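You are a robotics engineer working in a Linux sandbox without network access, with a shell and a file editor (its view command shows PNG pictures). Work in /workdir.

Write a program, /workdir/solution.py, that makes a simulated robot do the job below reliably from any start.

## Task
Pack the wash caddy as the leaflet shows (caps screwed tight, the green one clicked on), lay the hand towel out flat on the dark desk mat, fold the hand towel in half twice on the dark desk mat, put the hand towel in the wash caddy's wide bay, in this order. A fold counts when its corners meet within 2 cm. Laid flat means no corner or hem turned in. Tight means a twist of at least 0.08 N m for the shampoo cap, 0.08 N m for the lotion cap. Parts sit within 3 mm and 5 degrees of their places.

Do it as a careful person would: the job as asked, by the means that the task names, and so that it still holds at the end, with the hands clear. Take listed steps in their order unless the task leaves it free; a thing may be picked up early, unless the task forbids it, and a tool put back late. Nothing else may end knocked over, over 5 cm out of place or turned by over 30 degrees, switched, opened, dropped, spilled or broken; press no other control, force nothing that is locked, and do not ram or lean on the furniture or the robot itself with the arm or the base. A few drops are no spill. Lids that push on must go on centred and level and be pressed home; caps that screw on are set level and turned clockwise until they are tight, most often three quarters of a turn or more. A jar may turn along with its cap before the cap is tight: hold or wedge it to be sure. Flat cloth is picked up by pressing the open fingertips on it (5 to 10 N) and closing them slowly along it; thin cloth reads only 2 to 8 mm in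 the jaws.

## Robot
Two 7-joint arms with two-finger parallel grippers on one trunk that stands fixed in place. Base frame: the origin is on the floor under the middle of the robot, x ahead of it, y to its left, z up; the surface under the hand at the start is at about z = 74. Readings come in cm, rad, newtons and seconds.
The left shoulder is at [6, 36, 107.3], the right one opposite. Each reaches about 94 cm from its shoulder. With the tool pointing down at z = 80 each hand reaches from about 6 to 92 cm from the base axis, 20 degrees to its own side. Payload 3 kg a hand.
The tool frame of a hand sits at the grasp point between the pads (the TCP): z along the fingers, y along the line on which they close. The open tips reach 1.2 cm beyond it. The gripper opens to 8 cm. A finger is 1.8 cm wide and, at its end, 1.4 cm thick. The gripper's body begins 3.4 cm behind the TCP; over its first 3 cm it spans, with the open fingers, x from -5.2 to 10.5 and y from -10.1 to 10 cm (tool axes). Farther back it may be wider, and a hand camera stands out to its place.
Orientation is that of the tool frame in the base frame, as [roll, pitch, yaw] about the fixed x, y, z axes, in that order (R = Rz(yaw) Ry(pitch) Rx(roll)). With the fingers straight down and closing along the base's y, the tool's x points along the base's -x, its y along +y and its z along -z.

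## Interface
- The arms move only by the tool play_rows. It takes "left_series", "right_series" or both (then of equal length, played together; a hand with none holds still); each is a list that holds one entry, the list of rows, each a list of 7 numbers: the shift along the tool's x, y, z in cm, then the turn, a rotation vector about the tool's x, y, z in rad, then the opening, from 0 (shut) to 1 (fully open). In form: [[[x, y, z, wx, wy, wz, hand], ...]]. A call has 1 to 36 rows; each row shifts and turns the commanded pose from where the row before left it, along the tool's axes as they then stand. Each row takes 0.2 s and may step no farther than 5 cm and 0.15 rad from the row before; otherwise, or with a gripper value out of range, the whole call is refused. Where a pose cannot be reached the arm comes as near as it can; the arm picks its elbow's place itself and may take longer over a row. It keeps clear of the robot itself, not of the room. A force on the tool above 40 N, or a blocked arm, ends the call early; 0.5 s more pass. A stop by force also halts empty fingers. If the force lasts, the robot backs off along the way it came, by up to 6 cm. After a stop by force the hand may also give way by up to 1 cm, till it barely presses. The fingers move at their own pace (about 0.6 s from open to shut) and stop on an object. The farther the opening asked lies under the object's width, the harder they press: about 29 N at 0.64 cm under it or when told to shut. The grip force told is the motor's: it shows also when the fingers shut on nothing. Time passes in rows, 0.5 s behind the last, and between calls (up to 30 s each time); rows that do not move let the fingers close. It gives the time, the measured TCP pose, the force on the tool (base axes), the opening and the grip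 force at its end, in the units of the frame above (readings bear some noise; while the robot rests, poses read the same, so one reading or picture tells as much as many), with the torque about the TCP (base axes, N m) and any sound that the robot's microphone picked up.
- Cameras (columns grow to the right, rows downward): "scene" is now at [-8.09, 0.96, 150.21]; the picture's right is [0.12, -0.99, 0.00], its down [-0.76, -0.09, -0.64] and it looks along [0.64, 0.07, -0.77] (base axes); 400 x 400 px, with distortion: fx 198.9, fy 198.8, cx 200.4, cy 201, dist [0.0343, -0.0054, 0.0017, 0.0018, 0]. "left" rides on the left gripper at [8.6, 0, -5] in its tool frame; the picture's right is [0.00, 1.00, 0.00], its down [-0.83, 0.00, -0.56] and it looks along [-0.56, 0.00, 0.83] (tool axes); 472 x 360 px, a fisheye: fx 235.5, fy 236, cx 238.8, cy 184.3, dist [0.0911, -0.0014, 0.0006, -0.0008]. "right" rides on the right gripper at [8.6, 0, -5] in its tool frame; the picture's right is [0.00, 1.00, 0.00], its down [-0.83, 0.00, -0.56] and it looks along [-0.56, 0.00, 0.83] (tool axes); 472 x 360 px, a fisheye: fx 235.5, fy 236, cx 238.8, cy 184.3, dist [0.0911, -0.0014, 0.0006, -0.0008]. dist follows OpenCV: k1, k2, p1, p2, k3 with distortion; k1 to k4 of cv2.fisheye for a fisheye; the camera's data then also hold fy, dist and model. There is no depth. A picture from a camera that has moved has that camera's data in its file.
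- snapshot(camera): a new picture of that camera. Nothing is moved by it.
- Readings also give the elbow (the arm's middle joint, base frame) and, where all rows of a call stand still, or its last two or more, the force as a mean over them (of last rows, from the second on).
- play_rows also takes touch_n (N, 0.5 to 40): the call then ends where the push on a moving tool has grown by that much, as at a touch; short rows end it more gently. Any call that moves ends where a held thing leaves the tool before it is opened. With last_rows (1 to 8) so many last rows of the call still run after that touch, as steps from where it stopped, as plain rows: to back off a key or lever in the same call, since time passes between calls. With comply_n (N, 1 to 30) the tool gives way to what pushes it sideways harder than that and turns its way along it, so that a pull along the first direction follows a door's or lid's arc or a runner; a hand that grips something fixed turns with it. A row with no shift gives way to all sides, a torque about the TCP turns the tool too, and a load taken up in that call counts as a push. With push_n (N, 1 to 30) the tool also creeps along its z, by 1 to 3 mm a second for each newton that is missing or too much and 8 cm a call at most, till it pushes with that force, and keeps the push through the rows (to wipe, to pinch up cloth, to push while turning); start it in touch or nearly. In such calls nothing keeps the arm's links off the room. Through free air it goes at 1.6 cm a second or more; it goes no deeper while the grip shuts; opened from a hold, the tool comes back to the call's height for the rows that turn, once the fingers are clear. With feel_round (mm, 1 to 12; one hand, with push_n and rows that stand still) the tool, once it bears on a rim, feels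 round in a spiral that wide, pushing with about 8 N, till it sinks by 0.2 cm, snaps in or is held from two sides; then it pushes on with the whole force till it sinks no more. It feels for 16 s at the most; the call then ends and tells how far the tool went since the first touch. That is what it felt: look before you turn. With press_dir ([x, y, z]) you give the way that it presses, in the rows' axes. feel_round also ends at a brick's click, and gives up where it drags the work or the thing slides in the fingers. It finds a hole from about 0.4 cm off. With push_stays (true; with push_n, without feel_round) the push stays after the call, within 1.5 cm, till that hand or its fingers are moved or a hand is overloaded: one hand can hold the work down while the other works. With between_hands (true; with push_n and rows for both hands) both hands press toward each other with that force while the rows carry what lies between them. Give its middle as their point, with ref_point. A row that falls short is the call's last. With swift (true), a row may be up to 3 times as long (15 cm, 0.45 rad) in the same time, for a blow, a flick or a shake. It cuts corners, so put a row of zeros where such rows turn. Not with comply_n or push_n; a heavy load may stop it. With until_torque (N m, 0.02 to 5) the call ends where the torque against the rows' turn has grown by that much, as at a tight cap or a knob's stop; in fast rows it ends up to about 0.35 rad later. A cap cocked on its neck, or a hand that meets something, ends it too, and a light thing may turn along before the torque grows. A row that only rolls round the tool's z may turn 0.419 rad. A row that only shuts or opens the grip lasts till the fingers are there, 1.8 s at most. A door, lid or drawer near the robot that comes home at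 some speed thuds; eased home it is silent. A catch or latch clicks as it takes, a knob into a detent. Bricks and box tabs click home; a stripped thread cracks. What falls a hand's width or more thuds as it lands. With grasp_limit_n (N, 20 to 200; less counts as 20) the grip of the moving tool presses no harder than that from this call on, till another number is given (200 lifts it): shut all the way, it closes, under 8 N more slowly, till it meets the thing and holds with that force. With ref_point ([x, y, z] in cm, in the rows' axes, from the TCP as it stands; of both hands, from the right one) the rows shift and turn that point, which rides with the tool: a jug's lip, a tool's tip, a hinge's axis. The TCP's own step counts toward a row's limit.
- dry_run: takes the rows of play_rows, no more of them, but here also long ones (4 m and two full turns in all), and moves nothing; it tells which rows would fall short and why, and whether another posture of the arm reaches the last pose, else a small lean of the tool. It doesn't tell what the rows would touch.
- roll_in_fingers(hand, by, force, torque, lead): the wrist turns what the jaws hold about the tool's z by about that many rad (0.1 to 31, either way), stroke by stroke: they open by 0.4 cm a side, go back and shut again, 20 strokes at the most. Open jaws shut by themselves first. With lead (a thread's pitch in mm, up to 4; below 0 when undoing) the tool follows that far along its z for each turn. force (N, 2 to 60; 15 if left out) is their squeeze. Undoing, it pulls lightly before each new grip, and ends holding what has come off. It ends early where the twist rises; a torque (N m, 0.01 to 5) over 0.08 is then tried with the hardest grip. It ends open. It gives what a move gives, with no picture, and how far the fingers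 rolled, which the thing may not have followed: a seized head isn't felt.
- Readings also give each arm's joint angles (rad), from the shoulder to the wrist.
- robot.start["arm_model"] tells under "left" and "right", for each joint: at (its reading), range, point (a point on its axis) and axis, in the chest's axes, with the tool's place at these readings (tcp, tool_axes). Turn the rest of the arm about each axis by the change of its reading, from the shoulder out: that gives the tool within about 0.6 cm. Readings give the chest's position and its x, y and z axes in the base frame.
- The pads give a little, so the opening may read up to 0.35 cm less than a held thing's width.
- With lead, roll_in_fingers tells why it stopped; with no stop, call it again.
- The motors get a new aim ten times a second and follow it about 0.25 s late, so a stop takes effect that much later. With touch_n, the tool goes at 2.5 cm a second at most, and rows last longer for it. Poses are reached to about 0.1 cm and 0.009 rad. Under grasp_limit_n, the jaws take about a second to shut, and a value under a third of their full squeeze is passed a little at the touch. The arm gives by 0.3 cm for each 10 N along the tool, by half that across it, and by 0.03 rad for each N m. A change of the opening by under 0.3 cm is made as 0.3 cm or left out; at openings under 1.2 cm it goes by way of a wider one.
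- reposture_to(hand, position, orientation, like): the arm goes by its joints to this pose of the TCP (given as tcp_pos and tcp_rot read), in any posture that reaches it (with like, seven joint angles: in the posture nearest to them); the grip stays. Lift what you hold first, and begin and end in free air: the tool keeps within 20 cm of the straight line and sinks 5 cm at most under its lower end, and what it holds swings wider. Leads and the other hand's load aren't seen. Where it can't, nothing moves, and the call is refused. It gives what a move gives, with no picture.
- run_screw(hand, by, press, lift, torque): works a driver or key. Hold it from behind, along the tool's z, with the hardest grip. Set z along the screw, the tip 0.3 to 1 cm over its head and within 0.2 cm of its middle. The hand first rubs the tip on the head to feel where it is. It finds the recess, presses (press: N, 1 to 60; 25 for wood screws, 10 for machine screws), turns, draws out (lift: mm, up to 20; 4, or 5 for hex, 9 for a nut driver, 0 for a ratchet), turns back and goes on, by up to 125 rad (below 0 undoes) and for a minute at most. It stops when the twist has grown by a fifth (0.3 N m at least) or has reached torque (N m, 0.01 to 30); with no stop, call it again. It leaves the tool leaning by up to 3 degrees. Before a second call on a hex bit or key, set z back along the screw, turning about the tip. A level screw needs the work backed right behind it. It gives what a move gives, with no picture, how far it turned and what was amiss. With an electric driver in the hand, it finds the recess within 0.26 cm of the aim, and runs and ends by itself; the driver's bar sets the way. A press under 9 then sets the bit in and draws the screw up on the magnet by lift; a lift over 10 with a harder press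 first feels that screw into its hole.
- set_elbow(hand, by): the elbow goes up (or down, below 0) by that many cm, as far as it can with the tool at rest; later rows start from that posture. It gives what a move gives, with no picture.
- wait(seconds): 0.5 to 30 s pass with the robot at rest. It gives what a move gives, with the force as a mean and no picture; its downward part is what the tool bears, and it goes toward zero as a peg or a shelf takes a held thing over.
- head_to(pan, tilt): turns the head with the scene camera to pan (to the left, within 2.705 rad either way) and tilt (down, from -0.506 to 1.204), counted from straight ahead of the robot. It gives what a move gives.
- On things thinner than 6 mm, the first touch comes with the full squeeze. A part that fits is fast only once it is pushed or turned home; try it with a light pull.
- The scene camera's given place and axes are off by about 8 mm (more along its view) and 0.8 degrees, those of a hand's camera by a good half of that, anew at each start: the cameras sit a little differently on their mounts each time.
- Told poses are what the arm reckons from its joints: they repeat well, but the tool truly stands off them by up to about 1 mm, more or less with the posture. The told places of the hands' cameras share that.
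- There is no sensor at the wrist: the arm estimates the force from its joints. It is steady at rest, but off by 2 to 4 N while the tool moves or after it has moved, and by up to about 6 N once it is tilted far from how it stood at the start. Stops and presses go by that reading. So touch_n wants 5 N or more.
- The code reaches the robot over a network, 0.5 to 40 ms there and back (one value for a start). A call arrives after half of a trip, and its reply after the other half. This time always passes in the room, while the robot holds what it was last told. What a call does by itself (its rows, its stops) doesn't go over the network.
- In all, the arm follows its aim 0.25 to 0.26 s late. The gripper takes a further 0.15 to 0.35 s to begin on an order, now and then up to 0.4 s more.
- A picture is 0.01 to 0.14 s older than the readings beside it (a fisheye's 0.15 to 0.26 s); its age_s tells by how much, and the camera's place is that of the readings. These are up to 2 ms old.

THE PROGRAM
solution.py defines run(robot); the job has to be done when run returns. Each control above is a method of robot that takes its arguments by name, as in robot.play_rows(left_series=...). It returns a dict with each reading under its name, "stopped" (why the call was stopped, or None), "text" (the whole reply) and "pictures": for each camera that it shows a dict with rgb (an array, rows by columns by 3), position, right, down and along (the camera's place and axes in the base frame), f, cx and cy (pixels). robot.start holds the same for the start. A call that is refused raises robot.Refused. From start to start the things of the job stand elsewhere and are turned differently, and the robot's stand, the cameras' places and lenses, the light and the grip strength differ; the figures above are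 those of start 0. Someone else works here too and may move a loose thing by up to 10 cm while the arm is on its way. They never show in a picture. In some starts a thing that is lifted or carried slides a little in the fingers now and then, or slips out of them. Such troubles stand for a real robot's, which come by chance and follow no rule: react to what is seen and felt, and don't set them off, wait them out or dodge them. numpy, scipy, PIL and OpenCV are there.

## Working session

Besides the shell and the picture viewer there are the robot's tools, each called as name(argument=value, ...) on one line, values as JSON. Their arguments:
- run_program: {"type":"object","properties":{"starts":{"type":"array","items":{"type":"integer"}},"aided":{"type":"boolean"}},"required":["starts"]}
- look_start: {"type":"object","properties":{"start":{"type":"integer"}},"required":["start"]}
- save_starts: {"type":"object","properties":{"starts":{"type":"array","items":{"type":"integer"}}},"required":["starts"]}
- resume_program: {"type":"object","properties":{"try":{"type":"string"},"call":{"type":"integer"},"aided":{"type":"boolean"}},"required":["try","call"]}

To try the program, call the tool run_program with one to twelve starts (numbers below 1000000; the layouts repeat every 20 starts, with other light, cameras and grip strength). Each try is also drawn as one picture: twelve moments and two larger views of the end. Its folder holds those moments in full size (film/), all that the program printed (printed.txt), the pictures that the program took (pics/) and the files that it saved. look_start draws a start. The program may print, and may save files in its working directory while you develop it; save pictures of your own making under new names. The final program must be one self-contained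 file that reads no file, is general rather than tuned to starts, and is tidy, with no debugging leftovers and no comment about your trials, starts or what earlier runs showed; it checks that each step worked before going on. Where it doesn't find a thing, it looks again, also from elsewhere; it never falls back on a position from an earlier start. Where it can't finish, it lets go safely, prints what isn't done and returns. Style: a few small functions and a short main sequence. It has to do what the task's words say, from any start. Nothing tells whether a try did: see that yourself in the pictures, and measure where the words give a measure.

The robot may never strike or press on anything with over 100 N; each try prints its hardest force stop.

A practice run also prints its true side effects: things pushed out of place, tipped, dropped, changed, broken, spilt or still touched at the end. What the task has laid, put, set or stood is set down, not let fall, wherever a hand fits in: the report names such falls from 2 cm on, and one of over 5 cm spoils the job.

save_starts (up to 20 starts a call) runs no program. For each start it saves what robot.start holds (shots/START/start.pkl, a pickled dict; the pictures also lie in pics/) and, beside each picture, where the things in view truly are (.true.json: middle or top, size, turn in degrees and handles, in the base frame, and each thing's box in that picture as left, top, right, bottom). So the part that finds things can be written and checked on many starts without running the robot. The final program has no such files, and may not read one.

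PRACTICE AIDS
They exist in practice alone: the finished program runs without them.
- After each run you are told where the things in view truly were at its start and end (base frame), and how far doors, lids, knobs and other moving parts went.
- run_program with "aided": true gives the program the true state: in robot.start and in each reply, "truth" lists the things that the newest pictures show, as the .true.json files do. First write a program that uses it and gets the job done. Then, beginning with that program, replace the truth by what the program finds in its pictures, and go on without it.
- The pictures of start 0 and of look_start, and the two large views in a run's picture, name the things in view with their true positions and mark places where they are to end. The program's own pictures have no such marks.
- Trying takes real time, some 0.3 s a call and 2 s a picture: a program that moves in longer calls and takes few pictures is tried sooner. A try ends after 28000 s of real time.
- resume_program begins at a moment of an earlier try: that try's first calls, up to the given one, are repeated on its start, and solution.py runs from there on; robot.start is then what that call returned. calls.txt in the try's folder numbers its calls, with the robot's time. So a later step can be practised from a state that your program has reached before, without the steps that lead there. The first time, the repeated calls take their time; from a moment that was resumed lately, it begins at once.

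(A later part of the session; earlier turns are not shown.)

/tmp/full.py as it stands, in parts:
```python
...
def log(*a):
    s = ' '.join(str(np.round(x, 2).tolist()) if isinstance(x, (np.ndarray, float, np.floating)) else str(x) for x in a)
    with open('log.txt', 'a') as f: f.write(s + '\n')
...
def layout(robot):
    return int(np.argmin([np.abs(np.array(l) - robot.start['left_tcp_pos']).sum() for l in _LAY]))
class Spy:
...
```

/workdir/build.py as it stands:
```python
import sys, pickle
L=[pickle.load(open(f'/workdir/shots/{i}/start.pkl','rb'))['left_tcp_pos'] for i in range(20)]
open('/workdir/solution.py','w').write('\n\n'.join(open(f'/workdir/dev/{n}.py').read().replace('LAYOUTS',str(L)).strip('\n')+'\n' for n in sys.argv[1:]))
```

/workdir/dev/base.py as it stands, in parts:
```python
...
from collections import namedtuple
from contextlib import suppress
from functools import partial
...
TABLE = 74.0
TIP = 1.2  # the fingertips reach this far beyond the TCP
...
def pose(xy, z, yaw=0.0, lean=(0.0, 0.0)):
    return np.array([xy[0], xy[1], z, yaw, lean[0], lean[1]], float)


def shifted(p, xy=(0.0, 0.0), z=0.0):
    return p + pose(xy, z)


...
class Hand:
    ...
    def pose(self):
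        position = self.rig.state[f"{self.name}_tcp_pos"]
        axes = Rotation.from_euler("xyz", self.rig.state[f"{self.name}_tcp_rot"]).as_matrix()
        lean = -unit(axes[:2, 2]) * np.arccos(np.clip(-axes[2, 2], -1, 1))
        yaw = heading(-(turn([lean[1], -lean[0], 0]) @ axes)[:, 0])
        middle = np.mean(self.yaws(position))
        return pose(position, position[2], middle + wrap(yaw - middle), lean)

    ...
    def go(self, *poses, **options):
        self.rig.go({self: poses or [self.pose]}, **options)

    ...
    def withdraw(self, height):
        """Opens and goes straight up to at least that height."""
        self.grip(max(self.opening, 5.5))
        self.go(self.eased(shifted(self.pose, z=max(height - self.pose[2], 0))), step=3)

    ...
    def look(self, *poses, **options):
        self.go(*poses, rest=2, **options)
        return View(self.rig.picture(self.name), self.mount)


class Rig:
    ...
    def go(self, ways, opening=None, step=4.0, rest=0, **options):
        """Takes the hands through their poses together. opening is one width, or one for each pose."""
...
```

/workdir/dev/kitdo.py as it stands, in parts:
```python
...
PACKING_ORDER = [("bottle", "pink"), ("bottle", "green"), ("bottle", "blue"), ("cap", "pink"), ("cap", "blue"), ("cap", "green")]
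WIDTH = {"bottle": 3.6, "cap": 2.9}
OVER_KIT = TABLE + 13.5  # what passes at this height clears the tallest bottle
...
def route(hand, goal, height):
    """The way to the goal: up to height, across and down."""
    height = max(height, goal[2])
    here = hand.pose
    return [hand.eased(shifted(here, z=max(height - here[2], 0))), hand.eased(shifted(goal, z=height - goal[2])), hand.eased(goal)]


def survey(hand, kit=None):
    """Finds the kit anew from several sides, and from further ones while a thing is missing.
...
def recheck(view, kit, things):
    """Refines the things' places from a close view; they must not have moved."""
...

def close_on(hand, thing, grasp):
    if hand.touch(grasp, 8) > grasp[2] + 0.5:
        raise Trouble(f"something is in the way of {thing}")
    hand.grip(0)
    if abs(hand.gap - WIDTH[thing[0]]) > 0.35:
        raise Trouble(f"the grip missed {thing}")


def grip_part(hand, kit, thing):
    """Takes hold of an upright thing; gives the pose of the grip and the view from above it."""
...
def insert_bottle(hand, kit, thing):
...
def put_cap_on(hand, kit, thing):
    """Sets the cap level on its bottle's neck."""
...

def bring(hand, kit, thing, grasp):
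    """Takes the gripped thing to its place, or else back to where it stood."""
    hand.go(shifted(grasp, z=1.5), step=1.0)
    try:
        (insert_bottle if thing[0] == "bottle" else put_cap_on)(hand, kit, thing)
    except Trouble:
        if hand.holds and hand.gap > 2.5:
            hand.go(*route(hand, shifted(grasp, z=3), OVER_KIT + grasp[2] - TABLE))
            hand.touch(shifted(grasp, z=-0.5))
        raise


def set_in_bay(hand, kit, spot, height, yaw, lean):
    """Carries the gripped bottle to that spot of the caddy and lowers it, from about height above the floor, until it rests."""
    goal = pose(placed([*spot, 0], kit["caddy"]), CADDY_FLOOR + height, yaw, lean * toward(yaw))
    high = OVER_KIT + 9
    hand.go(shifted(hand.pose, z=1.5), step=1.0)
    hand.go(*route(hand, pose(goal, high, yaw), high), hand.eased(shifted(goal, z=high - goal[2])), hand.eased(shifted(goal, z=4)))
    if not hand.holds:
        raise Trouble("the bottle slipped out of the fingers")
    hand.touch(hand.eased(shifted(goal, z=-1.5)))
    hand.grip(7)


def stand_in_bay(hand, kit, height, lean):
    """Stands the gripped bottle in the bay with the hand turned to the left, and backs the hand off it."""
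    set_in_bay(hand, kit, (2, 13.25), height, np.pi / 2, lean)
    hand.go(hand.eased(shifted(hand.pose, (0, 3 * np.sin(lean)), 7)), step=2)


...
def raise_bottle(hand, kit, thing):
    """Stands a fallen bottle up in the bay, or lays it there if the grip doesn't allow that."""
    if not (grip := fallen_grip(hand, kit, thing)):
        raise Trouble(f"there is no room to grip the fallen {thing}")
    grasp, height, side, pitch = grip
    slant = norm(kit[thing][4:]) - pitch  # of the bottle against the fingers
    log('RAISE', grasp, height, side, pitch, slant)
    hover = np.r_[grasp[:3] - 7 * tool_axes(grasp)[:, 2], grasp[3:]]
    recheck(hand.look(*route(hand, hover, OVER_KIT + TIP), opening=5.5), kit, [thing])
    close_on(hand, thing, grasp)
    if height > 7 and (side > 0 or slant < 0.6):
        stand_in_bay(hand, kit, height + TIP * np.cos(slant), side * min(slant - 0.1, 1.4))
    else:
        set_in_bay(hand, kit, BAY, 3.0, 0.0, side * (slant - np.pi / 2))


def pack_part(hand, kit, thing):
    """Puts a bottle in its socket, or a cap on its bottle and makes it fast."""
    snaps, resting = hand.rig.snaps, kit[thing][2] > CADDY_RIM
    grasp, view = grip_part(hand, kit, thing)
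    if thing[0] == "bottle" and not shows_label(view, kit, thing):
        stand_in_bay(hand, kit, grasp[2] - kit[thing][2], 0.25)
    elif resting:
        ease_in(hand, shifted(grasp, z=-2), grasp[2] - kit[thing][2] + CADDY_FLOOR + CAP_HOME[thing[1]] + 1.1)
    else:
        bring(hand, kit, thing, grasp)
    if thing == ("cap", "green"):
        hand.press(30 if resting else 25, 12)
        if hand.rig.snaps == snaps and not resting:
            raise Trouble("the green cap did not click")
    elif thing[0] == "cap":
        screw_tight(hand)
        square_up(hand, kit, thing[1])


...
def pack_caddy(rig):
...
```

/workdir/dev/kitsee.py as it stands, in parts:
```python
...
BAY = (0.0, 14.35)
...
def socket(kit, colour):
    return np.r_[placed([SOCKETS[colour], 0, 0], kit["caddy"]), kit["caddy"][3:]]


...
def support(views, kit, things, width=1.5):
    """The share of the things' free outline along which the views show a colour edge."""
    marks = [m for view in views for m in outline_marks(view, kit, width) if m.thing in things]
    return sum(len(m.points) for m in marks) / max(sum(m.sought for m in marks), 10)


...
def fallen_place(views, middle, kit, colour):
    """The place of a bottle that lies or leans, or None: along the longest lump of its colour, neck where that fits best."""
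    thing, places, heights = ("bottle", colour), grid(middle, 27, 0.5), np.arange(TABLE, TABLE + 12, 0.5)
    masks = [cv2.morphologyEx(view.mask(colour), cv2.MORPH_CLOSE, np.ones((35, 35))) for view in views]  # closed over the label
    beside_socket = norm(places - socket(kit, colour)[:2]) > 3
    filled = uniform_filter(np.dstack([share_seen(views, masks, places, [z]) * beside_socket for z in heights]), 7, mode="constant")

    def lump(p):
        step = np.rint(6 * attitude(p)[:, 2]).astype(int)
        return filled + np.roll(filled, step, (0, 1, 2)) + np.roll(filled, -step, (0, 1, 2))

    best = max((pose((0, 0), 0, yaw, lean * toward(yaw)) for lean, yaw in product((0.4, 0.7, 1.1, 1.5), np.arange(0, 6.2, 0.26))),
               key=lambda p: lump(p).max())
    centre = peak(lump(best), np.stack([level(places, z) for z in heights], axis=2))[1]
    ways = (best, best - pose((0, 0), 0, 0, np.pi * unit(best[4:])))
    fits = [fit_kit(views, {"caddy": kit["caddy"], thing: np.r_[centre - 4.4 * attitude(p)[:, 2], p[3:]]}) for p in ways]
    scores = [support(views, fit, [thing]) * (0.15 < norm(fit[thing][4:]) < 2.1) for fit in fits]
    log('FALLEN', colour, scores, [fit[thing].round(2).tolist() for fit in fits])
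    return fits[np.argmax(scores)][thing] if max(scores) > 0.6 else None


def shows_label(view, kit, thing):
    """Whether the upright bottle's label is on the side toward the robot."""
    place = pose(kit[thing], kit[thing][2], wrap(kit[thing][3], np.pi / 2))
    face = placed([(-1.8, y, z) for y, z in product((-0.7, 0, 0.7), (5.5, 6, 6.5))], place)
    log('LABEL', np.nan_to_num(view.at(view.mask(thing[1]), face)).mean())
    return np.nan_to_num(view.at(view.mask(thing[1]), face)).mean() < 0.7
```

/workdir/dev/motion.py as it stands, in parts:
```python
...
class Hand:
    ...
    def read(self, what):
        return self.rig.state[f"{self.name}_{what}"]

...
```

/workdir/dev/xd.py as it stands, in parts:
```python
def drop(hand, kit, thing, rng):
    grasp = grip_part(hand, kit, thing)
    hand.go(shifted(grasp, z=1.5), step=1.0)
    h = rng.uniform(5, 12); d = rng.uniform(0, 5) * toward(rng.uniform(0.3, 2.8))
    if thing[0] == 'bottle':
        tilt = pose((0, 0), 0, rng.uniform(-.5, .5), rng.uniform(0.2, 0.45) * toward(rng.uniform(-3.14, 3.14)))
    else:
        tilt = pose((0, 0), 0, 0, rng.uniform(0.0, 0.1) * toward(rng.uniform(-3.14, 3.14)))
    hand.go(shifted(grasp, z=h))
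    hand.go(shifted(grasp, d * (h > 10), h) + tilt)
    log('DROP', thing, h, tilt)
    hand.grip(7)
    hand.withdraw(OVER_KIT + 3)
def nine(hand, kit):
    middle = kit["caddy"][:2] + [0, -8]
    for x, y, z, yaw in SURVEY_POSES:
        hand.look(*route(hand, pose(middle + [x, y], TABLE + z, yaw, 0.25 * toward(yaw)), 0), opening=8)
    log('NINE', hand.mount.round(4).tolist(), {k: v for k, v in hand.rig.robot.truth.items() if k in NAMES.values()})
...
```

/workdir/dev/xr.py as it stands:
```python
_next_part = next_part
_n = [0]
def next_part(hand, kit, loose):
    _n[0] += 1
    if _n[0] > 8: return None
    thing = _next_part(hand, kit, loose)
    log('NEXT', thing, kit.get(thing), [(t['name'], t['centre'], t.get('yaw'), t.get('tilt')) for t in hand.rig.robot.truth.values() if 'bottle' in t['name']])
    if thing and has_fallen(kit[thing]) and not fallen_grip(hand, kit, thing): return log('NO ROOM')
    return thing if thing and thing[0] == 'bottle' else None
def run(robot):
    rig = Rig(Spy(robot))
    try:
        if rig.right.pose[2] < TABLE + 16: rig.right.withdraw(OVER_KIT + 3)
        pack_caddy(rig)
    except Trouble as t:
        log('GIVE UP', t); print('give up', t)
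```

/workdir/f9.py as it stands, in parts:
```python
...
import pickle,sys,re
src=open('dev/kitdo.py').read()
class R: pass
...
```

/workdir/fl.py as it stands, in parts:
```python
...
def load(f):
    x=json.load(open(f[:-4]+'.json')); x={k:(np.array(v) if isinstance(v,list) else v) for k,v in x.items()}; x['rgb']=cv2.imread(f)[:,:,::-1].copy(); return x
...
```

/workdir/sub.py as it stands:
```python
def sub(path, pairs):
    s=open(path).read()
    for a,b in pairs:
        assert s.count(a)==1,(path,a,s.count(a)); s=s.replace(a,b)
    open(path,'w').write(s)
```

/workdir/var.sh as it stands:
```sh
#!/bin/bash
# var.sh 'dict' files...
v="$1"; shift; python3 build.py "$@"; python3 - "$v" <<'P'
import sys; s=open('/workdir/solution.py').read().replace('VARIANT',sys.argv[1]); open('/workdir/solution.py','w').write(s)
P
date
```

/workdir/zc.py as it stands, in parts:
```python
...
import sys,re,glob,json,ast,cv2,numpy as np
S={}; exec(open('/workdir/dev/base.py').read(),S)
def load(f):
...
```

```bash
cd /workdir && python3 - <<'E'
from sub import sub
sub('dev/kitdo.py',[
('''def bring(hand, kit, thing, grasp):
    """Takes the gripped thing to its place, or else back to where it stood."""
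    hand.go(shifted(grasp, z=1.5), step=1.0)
    try:
        (insert_bottle if thing[0] == "bottle" else put_cap_on)(hand, kit, thing)
    except Trouble:
''','''@contextmanager
def lifted(hand, grasp):
    """Lifts the gripped thing; in case of trouble it is put back where it was."""
    hand.go(shifted(grasp, z=1.5), step=1.0)
    try:
        yield
    except Trouble:
'''),
('''    if thing[0] == "bottle" and not shows_label(view, kit, thing):
        stand_in_bay(hand, kit, grasp[2] - kit[thing][2], 0.25)
    elif resting:
''','''    if resting:
'''),
('''        bring(hand, kit, thing, grasp)
''','''        with lifted(hand, grasp):
            if thing[0] == "cap":
                put_cap_on(hand, kit, thing)
            elif shows_label(view, kit, thing):
                insert_bottle(hand, kit, thing)
            else:
                stand_in_bay(hand, kit, grasp[2] - kit[thing][2], 0.25)  # which gives it a quarter turn
'''),
('''    hand.go(shifted(hand.pose, z=1.5), step=1.0)
    hand.go(*route(hand, pose(goal''','''    hand.go(*route(hand, pose(goal'''),
('''    recheck(hand.look(*route(hand, hover, OVER_KIT + TIP), opening=5.5), kit, [thing])
    close_on(hand, thing, grasp)
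    if height > 7 and (side > 0 or slant < 0.6):
        stand_in_bay(hand, kit, height + TIP * np.cos(slant), side * min(slant - 0.1, 1.4))
    else:
        set_in_bay(hand, kit, BAY, 3.0, 0.0, side * (slant - np.pi / 2))
''','''    other = hand.rig.left
    other.go(*route(other, pose((45, kit["caddy"][1] + 75), TABLE + 32), 0))
    recheck(hand.look(*route(hand, hover, OVER_KIT + TIP), opening=5.5), kit, [thing])
    close_on(hand, thing, grasp, 0.8)
    with lifted(hand, grasp):
        if height > 7 and (side > 0 or slant < 0.6) and hand.gap < WIDTH["bottle"] + 0.2:
            stand_in_bay(hand, kit, height + TIP * np.cos(slant), side * min(slant - 0.1, 1.4))
        else:
            set_in_bay(hand, kit, BAY, 3.0, 0.0, side * (slant - np.pi / 2))
'''),
('def close_on(hand, thing, grasp):','def close_on(hand, thing, grasp, slack=0.35):'),
('WIDTH[thing[0]]) > 0.35','WIDTH[thing[0]]) > slack'),
])
sub('dev/base.py',[('from contextlib import suppress','from contextlib import contextmanager, suppress')])
sub('dev/xr.py',[('> 8','> 6'),("def run(robot):","""_call = Rig.call
def call(self, control, **a):
    r = _call(self, control, **a)
    if 'out of reach' in r['text']: _n[0] += 3
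    return r
Rig.call = call
def run(robot):""")])
E
./var.sh "{}" base dbg kitsee kitdo xr
```

```text
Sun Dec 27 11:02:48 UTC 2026
```

resume_program(try="039_start142", call=54, aided=true)

```text
start 142: the program ran to its end; ended at 249 s after 72 calls; force stops 0; side effects: none; picture: runs/044_start142/film.png
truly, at the start (base frame, cm): shampoo bottle middle [45.0, -32.8, 79.4], turned -90.0 degrees; lotion bottle middle [62.0, -32.8, 79.4], turned -90.0 degrees; mist bottle middle [53.5, -32.8, 80.2], turned -90.0 degrees; shampoo cap middle [53.5, -39.5, 75.4], turned -90.0 degrees; lotion cap middle [45.0, -39.5, 75.4], turned -90.0 degrees; mist cap middle [62.0, -39.5, 76.2], turned -90.0 degrees; hand towel middle [54.9, 26.5, 76.6], its own corners [[47.3, 36.1, 74.3], [59.6, 33.6, 74.3], [69.5, 22.6, 74.6], [53.3, 33.6, 76.8]], 23% lying open; dark desk mat top [58.5, 4.0, 74.0], turned -90.0 degrees; wash caddy's wide bay top [53.5, -7.4, 74.6], turned -90.0 degrees; bottle tray middle [53.5, -36.0, 74.6], turned -90.0 degrees; wash caddy middle [53.5, -12.0, 76.3], turned -90.0 degrees; wash caddy leaflet middle [82.3, -11.5, 87.3], turned -92.0 degrees; socket bar switch middle [93.9, 29.8, 82.1], turned to -6.0 degrees (shut -6.0, open 6.0)
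truly, at the end (base frame, cm): shampoo bottle middle [61.6, -21.9, 79.6], turned -90.0 degrees; lotion bottle middle [53.5, -21.9, 79.6], turned -90.0 degrees; mist bottle middle [45.4, -21.9, 80.4], turned -90.0 degrees; shampoo cap middle [53.5, -39.5, 75.4], turned -90.0 degrees; lotion cap middle [45.0, -39.5, 75.4], turned -90.0 degrees; mist cap middle [62.0, -39.5, 76.2], turned -90.0 degrees; hand towel middle [54.9, 26.5, 76.6], its own corners [[47.3, 36.1, 74.3], [59.6, 33.6, 74.3], [69.5, 22.6, 74.6], [53.3, 33.6, 76.8]], 23% lying open; dark desk mat top [58.5, 4.0, 74.0], turned -90.0 degrees; wash caddy's wide bay top [53.5, -7.4, 74.6], turned -90.0 degrees; bottle tray middle [53.5, -36.0, 74.6], turned -90.0 degrees; wash caddy middle [53.5, -12.0, 76.3], turned -90.0 degrees; wash caddy leaflet middle [82.4, -11.5, 87.3], turned -92.0 degrees
truly, parts that move: socket bar switch turns from -6 (shut) to 6 (open) degrees: -6 at the start, -6 to -6 on the way, -6 at the end
```

```bash
cd /workdir && cat > rl.sh <<'E'
#!/bin/bash
# rl.sh dir : condensed recovery log
grep -vE " snap |SURVEY|KIT|g7\.9|g8\.0|^AIM" $1/log.txt | sed -E "s/np.float64//g; s/, \('bottle tray.*//; s/ r=[0-9]+ +/ /" | cut -c1-${2:-230}
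E
chmod +x rl.sh; d=$(ls -d runs/*_start142 | tail -1); ./rl.sh $d | head -70
```

```text
FALLEN blue [(0.7648725212464589), (0.9422492401215805)] [[72.9, -37.27, 75.99, 2.4, -0.91, 1.12], [67.65, -30.82, 77.08, 2.1, 1.07, -1.32]]
NEXT ('bottle', 'blue') [67.65, -30.81, 77.08, 2.09, 1.07, -1.32] [('shampoo bottle', [61.6, -21.9, 79.6], -90.0, 0), ('lotion bottle', [70.6, -34.4, 76.3], -141.0, 97), ('mist bottle', [45.4, -21.9, 80.4], -90.0, 0)
RAISE [72.14, -36.86, 77.26, 2.0, -0.06, -0.36] 7.3 1 0.3 1.4
  #15 t=135.2 r:p[71.71, -39.29, 83.8] F[-2.0, -0.8, 0.2] g5.51 q[-0.5, 0.7, 0.4, 1.8, 0.1, 0.7, -2.3]
  #17 t=138.8 {'touch_n': 8} r:p[72.1, -36.83, 77.28] F[-1.3, -0.9, 0.1] g5.51 q[-0.5, 0.8, 0.4, 1.8, 0.1, 0.6, -2.2]
  #18 t=140.8 r:p[72.18, -36.92, 77.64] F[-2.6, -1.7, 7.8] g3.56 q[-0.5, 0.8, 0.4, 1.8, 0.1, 0.6, -2.2]
  #19 t=141.7 r:p[72.08, -36.76, 78.39] F[-2.1, 0.8, -1.7] g3.56 q[-0.5, 0.8, 0.4, 1.8, 0.1, 0.6, -2.2]
  #20 t=147.8 r:p[55.84, -8.76, 86.22] F[0.3, -4.2, -1.9] g3.56 q[0.6, 1.0, 0.3, 1.4, -0.9, 2.0, -0.5]
  #21 t=150.1 {'touch_n': 6} r:p[55.75, -8.82, 83.09] F[0.5, -4.7, -0.6] g3.56 q[0.6, 1.0, 0.2, 1.3, -1.0, 2.0, -0.5] stopped in row 9 (right hand): the force on the tool changed by as much as was asked; the commanded pose now lie
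  #22 t=151.6 r:p[55.75, -8.81, 83.09] F[0.5, -4.7, 0.1] g6.96 q[0.6, 1.0, 0.2, 1.3, -0.9, 2.0, -0.5]
  #23 t=152.9 r:p[55.76, -6.0, 90.15] F[-1.0, -3.8, -1.0] g6.96 q[0.7, 0.9, 0.3, 1.3, -0.9, 2.1, -0.6]
  #24 t=154.0 r:p[55.74, -5.99, 90.14] F[-1.3, -3.6, -1.8] g6.96 q[0.7, 0.9, 0.3, 1.3, -0.9, 2.1, -0.6]
  #25 t=154.7 r:p[55.76, -5.99, 90.47] F[0.0, -4.4, -1.7] g6.96 q[0.7, 0.9, 0.3, 1.3, -0.9, 2.1, -0.6]
NEXT ('bottle', 'blue') [55.87, -10.07, 74.59, -0.07, 0.0, 0.0] [('shampoo bottle', [61.6, -21.9, 79.6], -90.0, 0), ('lotion bottle', [55.6, -10.0, 79.6], 177.0, 0), ('mist bottle', [45.4, -21.9, 80.4], -90.0, 0)
  #32 t=171.2 r:p[55.75, -10.05, 88.59] F[-2.1, -0.3, -0.1] g6.14 q[0.1, 0.4, 0.3, 2.0, -0.0, 1.0, 0.5]
  #34 t=172.3 r:p[55.82, -10.04, 86.61] F[-2.3, 1.2, 0.0] g6.14 q[0.1, 0.5, 0.3, 2.0, -0.0, 0.9, 0.5]
  #35 t=175.0 {'touch_n': 8} r:p[55.89, -10.09, 81.61] F[-2.5, 1.4, -1.2] g6.14 q[0.1, 0.6, 0.3, 2.0, -0.1, 0.8, 0.5]
  #36 t=176.7 r:p[55.87, -10.1, 81.57] F[-2.3, 1.0, -0.8] g3.56 q[0.1, 0.6, 0.3, 2.0, -0.1, 0.8, 0.5]
  #37 t=177.6 r:p[55.85, -10.05, 83.11] F[-2.1, -1.1, -2.9] g3.56 q[0.1, 0.5, 0.3, 2.0, -0.1, 0.9, 0.5]
LABEL 1.0
  #38 t=182.9 r:p[55.69, -8.83, 85.64] F[-1.4, -0.9, -1.4] g3.56 q[0.2, 0.5, 0.4, 2.0, -0.5, 0.9, -0.7]
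  #39 t=185.6 {'touch_n': 6} r:p[55.7, -8.64, 81.56] F[-1.1, -1.8, -0.1] g3.56 q[0.2, 0.6, 0.4, 2.0, -0.6, 0.8, -0.6] stopped in row 11 (right hand): the force on the tool changed by as much as was asked; the commanded pose now li
  #40 t=187.1 r:p[55.77, -8.75, 81.56] F[-0.6, -0.5, 0.4] g7.0 q[0.2, 0.6, 0.4, 2.0, -0.6, 0.8, -0.6]
  #41 t=188.4 r:p[55.81, -7.98, 88.63] F[0.3, -1.9, -0.4] g7.0 q[0.1, 0.4, 0.5, 2.0, -0.5, 0.9, -0.7]
  #42 t=189.5 r:p[55.78, -7.97, 88.58] F[0.2, -1.5, -0.7] g7.0 q[0.1, 0.4, 0.5, 2.0, -0.5, 0.9, -0.7]
  #43 t=190.2 r:p[55.75, -7.99, 90.5] F[-0.6, -1.0, -0.7] g7.0 q[0.1, 0.4, 0.5, 2.0, -0.5, 1.0, -0.7]
FALLEN blue [(0.4807692307692308), (0.0)] [[55.84, -9.02, 75.17, 4.65, -0.05, -0.3], [55.88, -9.13, 82.89, 4.66, 0.15, 3.13]]
NEXT ('bottle', 'blue') [55.81, -9.15, 74.6, 0.02, 0.0, 0.0] [('shampoo bottle', [61.6, -21.9, 79.6], -90.0, 0), ('lotion bottle', [55.6, -9.0, 79.6], -90.0, 0), ('mist bottle', [45.4, -21.9, 80.4], -90.0, 0)
  #56 t=222.9 r:p[55.73, -9.14, 88.55] F[-2.4, -0.6, -1.2] g6.17 q[0.1, 0.4, 0.3, 2.0, -0.0, 1.0, 0.5]
  #58 t=223.9 r:p[55.84, -9.06, 86.65] F[-1.3, 0.1, 0.5] g6.17 q[0.2, 0.5, 0.3, 2.0, -0.0, 0.9, 0.5]
  #59 t=226.6 {'touch_n': 8} r:p[55.75, -9.16, 81.51] F[-2.2, 1.2, 0.2] g6.17 q[0.2, 0.6, 0.3, 2.0, -0.1, 0.8, 0.5]
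  #60 t=228.2 r:p[55.76, -9.2, 81.51] F[-2.5, 1.8, -1.0] g3.56 q[0.2, 0.6, 0.3, 2.0, -0.1, 0.8, 0.5]
  #61 t=229.1 r:p[55.8, -9.15, 83.1] F[-2.4, -1.0, -2.9] g3.56 q[0.2, 0.5, 0.3, 2.0, -0.1, 0.9, 0.5]
LABEL 0.0
  #62 t=231.4 r:p[53.73, -22.06, 87.03] F[-2.1, -0.8, -1.8] g3.56 q[-0.0, 0.3, 0.3, 2.2, -0.0, 0.9, 0.3]
SPY over socket ('bottle', 'blue') [53.65, -22.04, 81.6, -0.01, 0.25, -0.0] [53.6, -22.0, 85.1] [53.6, -22.0, 85.1]
  #64 t=234.6 {'touch_n': 6} r:p[53.58, -21.97, 81.52] F[-0.9, 0.3, -0.5] g3.56 q[-0.0, 0.4, 0.3, 2.2, -0.1, 0.8, 0.3] stopped in row 13 (right hand): the force on the tool changed by as much as was asked; the commanded pose now l
  #65 t=236.1 r:p[53.59, -21.97, 81.51] F[-1.2, 0.6, -0.7] g5.48 q[-0.0, 0.4, 0.3, 2.2, -0.1, 0.8, 0.3]
  #66 t=237.2 r:p[53.57, -21.97, 90.5] F[-2.4, -0.4, -1.7] g5.48 q[-0.0, 0.2, 0.3, 2.2, 0.0, 1.0, 0.3]
NEXT ('cap', 'pink') [53.6, -39.67, 74.39, 0.04, 0.0, 0.0] [('shampoo bottle', [61.6, -21.9, 79.6], -90.0, 0), ('lotion bottle', [53.5, -21.9, 79.6], -90.0, 0), ('mist bottle', [45.4, -21.9, 80.4], -90.0, 0)
```

```bash
cd /workdir; for r in 014 015 028 029 030 038 039 040; do echo "== $r: $(ls -d runs/${r}_* | wc -l) starts"; for d in runs/${r}_*; do (grep -hE "trying again|give up|Not done" $d/printed.txt 2>/dev/null | sort | uniq -c | cut -c1-170 | sed "s|^|$(basename $d)|"); done; done | head -90
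```

```text
== 014: 8 starts
014_start21      1 give up ('bottle', 'blue') could not be packed
014_start23      1 give up ('bottle', 'green') could not be packed
014_start26      1 give up cannot find [('bottle', 'green'), ('cap', 'green')]
014_start29      1 give up ('bottle', 'green') could not be packed
014_start33      1 give up ('bottle', 'green') could not be packed
014_start39      1 give up ('bottle', 'green') could not be packed
014_start47      1 give up ('bottle', 'green') could not be packed
== 015: 6 starts
== 028: 12 starts
028_start82      1 trying again: the pinch missed the lowest layer
028_start83      1 trying again: stopped in row 3 (left hand): the held thing left the tool; the commanded pose is now the measured one
028_start88      1 trying again: the pinch got too little or too much cloth
028_start89      1 trying again: ('cap', 'blue') has moved
028_start93      1 trying again: stopped in row 7 (right hand): the held thing left the tool; the commanded pose is now the measured one
028_start93      1 trying again: the pinch missed the lowest layer
028_start99      1 trying again: stopped in row 3 (left hand): the held thing left the tool; the commanded pose is now the measured one
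028_start99      1 trying again: the pinch got too little or too much cloth
== 029: 12 starts
029_start100      2 trying again: the pinch got too little or too much cloth
029_start103      1 trying again: ('cap', 'pink') has moved
029_start108      1 trying again: the pinch got too little or too much cloth
029_start110      1 trying again: the pinch got too little or too much cloth
029_start119      1 trying again: stopped in row 3 (left hand): the held thing left the tool; the commanded pose is now the measured one
== 030: 6 starts
030_start53      1 trying again: the pinch missed the lowest layer
== 038: 12 starts
038_start113      1 trying again: ('cap', 'pink') has moved
038_start115      1 trying again: ('cap', 'pink') has moved
038_start115      2 trying again: stopped in row 3 (left hand): the held thing left the tool; the commanded pose is now the measured one
038_start118      2 trying again: the pinch got too little or too much cloth
038_start139      1 Not done: folding the towel and putting it in the bay (the towel is folded but not in the bay)
038_start139      1 trying again: stopped in row 3 (left hand): the held thing left the tool; the commanded pose is now the measured one
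== 039: 12 starts
039_start140      3 trying again: the pinch got too little or too much cloth
039_start141      2 trying again: ('bottle', 'blue') does not go into its socket
039_start141      1 trying again: the grip missed ('cap', 'pink')
039_start141      1 trying again: the pinch got too little or too much cloth
039_start142      1 Not done: packing the caddy, folding the towel and putting it in the bay (cannot find [('bottle', 'blue')] standing upright)
039_start142      1 trying again: stopped in row 4 (right hand): the held thing left the tool; the commanded pose is now the measured one
039_start145      1 trying again: the pinch got too little or too much cloth
039_start146      1 trying again: the pinch missed the lowest layer
039_start152      1 Not done: packing the caddy, folding the towel and putting it in the bay (cannot find [('bottle', 'pink')] standing upright)
039_start152      1 trying again: stopped in row 5 (right hand): the held thing left the tool; the commanded pose is now the measured one
039_start154      1 trying again: the pinch got too little or too much cloth
== 040: 12 starts
```

```bash
cd /workdir && grep -B12 -A3 "left the tool" runs/028_start93/log.txt | grep -v " snap " | cut -c1-200 | head -20; grep -hE "left the tool" runs/01[3-5]_*/log.txt | cut -c1-160 | head; echo; sed -n 20,75p runs/039_start141/calls.txt | tr '\n' ';'; python3 -c "
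import json,glob
for f in sorted(glob.glob('runs/039_start141/pics/*right.json'))[14:34]:
    d=json.load(open(f)); print(f[-14:],[round(x,1) for x in d['position']])"
```

```text
MOVE faint hem
  #276 t=725.9 r=1813   l:p[44.16, 40.05, 80.38] F[-1.4, -0.2, 0.4] g4.95 q[1.7, -0.5, -2.1, 2.7, -0.7, 0.3, -1.7]
  #277 t=730.1 r=1817   r:p[31.77, 10.91, 80.29] F[2.0, 0.3, -0.9] g5.01 q[0.7, 0.5, 0.3, 2.2, -0.5, 0.5, 0.3]
  #278 t=732.9 r=1824  {'touch_n': 5} r:p[31.82, 10.86, 75.55] F[0.3, -1.3, -0.4] g5.01 q[0.8, 0.6, 0.3, 2.2, -0.6, 0.4, 0.4] stopped in row 11 (right hand): the force on the tool changed by as much a
  #279 t=734.0 r=1828  {'push_n': 7, 'press_dir': [0.0, 0.08, 1.0]} r:p[31.82, 10.87, 75.53] F[-0.2, -4.6, 7.1] g4.98 q[0.8, 0.6, 0.3, 2.2, -0.6, 0.4, 0.4]
  #280 t=737.1 r=1837  {'push_n': 7, 'press_dir': [0.0, 0.08, 1.0]} r:p[34.14, 9.95, 75.45] F[-2.3, 0.0, 7.5] g0.39 q[0.8, 0.6, 0.2, 2.2, -0.6, 0.4, 0.4]
  #281 t=740.1 r=1846  {'touch_n': 5} l:p[44.16, 40.18, 75.7] F[-1.0, 1.3, 3.7] g4.98 q[2.0, -0.6, -2.4, 2.6, -0.8, 0.2, -1.6] stopped in row 12 (left hand): the force on the tool changed by as much a
  #282 t=741.4 r=1850  {'push_n': 7, 'press_dir': [0.2, -0.08, 0.98]} l:p[44.17, 40.18, 75.69] F[-0.6, 0.9, 5.4] g4.95 q[2.0, -0.6, -2.4, 2.6, -0.8, 0.3, -1.6]
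  #283 t=744.5 r=1859  {'push_n': 7, 'press_dir': [0.2, -0.08, 0.98]} l:p[46.54, 39.14, 75.62] F[-1.4, 2.5, 6.7] g0.42 q[2.0, -0.6, -2.4, 2.6, -0.9, 0.2, -1.6]
  #284 t=745.6 r=1862   l:p[46.49, 39.15, 76.93] F[0.6, 1.1, -1.8] g0.39 q[2.0, -0.6, -2.3, 2.6, -0.8, 0.2, -1.6] r:p[34.19, 9.92, 76.94] F[0.3, -0.8, -1.6] g0.36 q[0.8, 0.6, 0.2, 2.2, -0.6, 0.4, 0.4]
PINCH [0.36, 0.39]
  #285 t=747.5 r=1868   l:p[46.6, 39.19, 86.97] F[0.7, 1.0, -1.3] g0.39 q[1.4, -0.5, -1.7, 2.7, -0.6, 0.5, -1.8] r:p[34.11, 9.85, 86.92] F[2.4, 0.4, -2.1] g0.36 q[0.7, 0.3, 0.4, 2.3, -0.4, 0.6, 0.2]
  #286 t=749.5 r=1875   l:p[30.35, 47.58, 102.55] F[0.5, 0.5, 0.2] g0.39 q[0.3, -1.1, -0.7, 2.9, -0.6, 1.3, -1.6] r:p[27.35, 17.95, 102.53] F[0.9, -0.4, -1.3] g0.0 q[0.7, 0.2, 0.6, 2.0, -0.1, 1.0, -0.
TROUBLE stopped in row 7 (right hand): the held thing left the tool; the commanded pose is now the measured one
  #287 t=753.1 r=1887   l:p[33.3, 47.65, 78.97] F[0.7, 0.8, 1.3] g0.36 q[1.8, -0.2, -2.4, 2.9, -0.8, 0.2, -1.5]
  #288 t=754.8 r=1891   l:p[33.29, 47.6, 78.98] F[-0.4, 0.3, 0.2] g5.52 q[1.8, -0.2, -2.4, 2.9, -0.8, 0.2, -1.5]
  #289 t=756.8 r=1894   l:p[33.29, 47.67, 82.01] F[0.8, 0.1, -0.3] g5.52 q[1.6, 0.1, -1.9, 3.0, 0.4, 0.3, -2.3]
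  #87 t=164.0 r=356   r:p[58.05, -42.89, 85.02] F[-0.5, 1.1, -1.2] g2.56 q[-0.0, 0.4, -0.1, 2.1, 0.0, 0.9, -0.1] stopped in row 3 (right hand): the held thing l
TROUBLE stopped in row 3 (right hand): the held thing left the tool; the commanded pose is now the measured one
  #275 t=535.1 r=1332   r:p[54.45, -41.89, 102.11] F[0.6, 2.6, -2.1] g2.21 q[0.7, -0.2, -0.7, 2.4, -0.4, 0.9, -1.4] heard: thud stopped in row 20 (right hand): 
TROUBLE stopped in row 20 (right hand): the held thing left the tool; the commanded pose is now the measured one
  #73 t=128.4 r=284   r:p[50.2, -45.95, 102.98] F[-2.0, 0.5, 1.2] g0.0 q[0.3, -0.2, -0.4, 2.4, -0.3, 1.0, -1.0] heard: thud stopped in row 7 (right hand): the h
TROUBLE stopped in row 7 (right hand): the held thing left the tool; the commanded pose is now the measured one
  #107 t=200.2 r=467   r:p[35.5, -37.36, 102.05] F[0.2, 2.1, 0.8] g0.0 q[0.1, -0.6, -0.1, 2.7, -0.1, 1.2, -0.0] stopped in row 5 (right hand): the held thing le
TROUBLE stopped in row 5 (right hand): the held thing left the tool; the commanded pose is now the measured one
  #209 t=399.7 r=998   r:p[43.94, -28.2, 102.57] F[-1.7, -0.5, -0.4] g0.0 q[0.1, -0.4, 0.1, 2.5, 0.2, 1.1, 0.7] heard: thud stopped in row 7 (right hand): the h
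TROUBLE stopped in row 7 (right hand): the held thing left the tool; the commanded pose is now the measured one

20 37.5 s play_rows;21 40.6 s play_rows;22 42.2 s play_rows;23 43.3 s play_rows;24 47.4 s play_rows;25 47.4 s snapshot;26 51.4 s play_rows;27 51.5 s snapshot;28 55.0 s play_rows;29 55.1 s snapshot;30 60.2 s play_rows;31 60.2 s snapshot;32 61.2 s play_rows;33 63.8 s play_rows;34 65.3 s play_rows;35 66.2 s play_rows;36 68.6 s play_rows;37 71.7 s play_rows;38 73.2 s play_rows;39 74.4 s play_rows;40 78.5 s play_rows;41 78.5 s snapshot;42 82.5 s play_rows;43 82.5 s snapshot;44 86.1 s play_rows;45 86.1 s snapshot;46 91.2 s play_rows;47 91.2 s snapshot;48 92.2 s play_rows;49 95.0 s play_rows;50 97.0 s play_rows;51 97.9 s play_rows;52 100.2 s play_rows;53 101.2 s play_rows;54 103.2 s play_rows;55 119.9 s play_rows;56 122.2 s play_rows;57 123.5 s play_rows;58 125.1 s play_rows;59 126.2 s play_rows;60 130.4 s play_rows;61 130.4 s snapshot;62 134.4 s play_rows;63 134.4 s snapshot;64 138.0 s play_rows;65 138.0 s snapshot;66 143.2 s play_rows;67 143.2 s snapshot;68 144.2 s play_rows;69 146.7 s play_rows;70 148.3 s play_rows;71 149.2 s play_rows;72 151.5 s play_rows;73 152.4 s play_rows;74 154.4 s play_rows;75 171.1 s play_rows;058_right.json [59.4, -29.9, 104.0]
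061_right.json [59.6, -42.7, 95.4]
079_right.json [54.4, -48.8, 104.0]
082_right.json [49.2, -39.6, 105.1]
084_right.json [59.3, -29.8, 103.9]
087_right.json [57.9, -42.7, 95.3]
104_right.json [54.5, -48.8, 103.9]
106_right.json [49.2, -39.6, 105.0]
108_right.json [59.3, -29.8, 103.9]
111_right.json [56.6, -42.8, 95.4]
122_right.json [54.5, -48.8, 103.9]
124_right.json [49.1, -39.5, 105.0]
127_right.json [59.4, -29.8, 103.9]
129_right.json [54.3, -57.0, 87.1]
137_right.json [54.5, -48.8, 104.0]
139_right.json [49.2, -39.7, 105.0]
142_right.json [59.3, -29.9, 104.0]
144_right.json [58.4, -50.8, 87.1]
151_right.json [57.8, -31.5, 94.7]
164_right.json [54.5, -48.8, 103.9]
```

```bash
cd /workdir && python3 - <<'E'
from sub import sub
sub('dev/kitsee.py',[('if max(scores) > 0.6 else None','if max(scores) > max(0.6, support(views, kit, [thing])) else None')])
xd=open('dev/xd.py').read(); xr=open('dev/xr.py').read()
s=xd[:xd.index('def nine')]+xr[:xr.index('def run')].replace('> 6','> 9')+'''def run(robot):
    rig = Rig(Spy(robot)); hand = rig.right
    n = layout(robot); rng = np.random.default_rng(n + 300)
    kit = survey(hand)
    for thing in PACKING_ORDER[:n % 3]:
        pack_part(hand, kit, thing); hand.withdraw(OVER_KIT + 3)
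        kit[thing] = socket(kit, thing[1])
    drop(hand, kit, PACKING_ORDER[n % 3], rng)
    log('RESUME', rig.robot.n)
    try:
        pack_caddy(rig)
    except Trouble as t:
        log('GIVE UP', t); print('give up', t)
'''
s=s.replace("grasp = grip_part(hand, kit, thing)","grasp, _ = grip_part(hand, kit, thing)").replace("rng.uniform(0.2, 0.45)","rng.uniform(0.3, 0.5)").replace("rng.uniform(5, 12)","rng.uniform(4, 11)")
open('dev/xe.py','w').write(s)
E
./var.sh "{}" base dbg kitsee kitdo xe
```

```text
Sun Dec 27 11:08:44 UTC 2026
```

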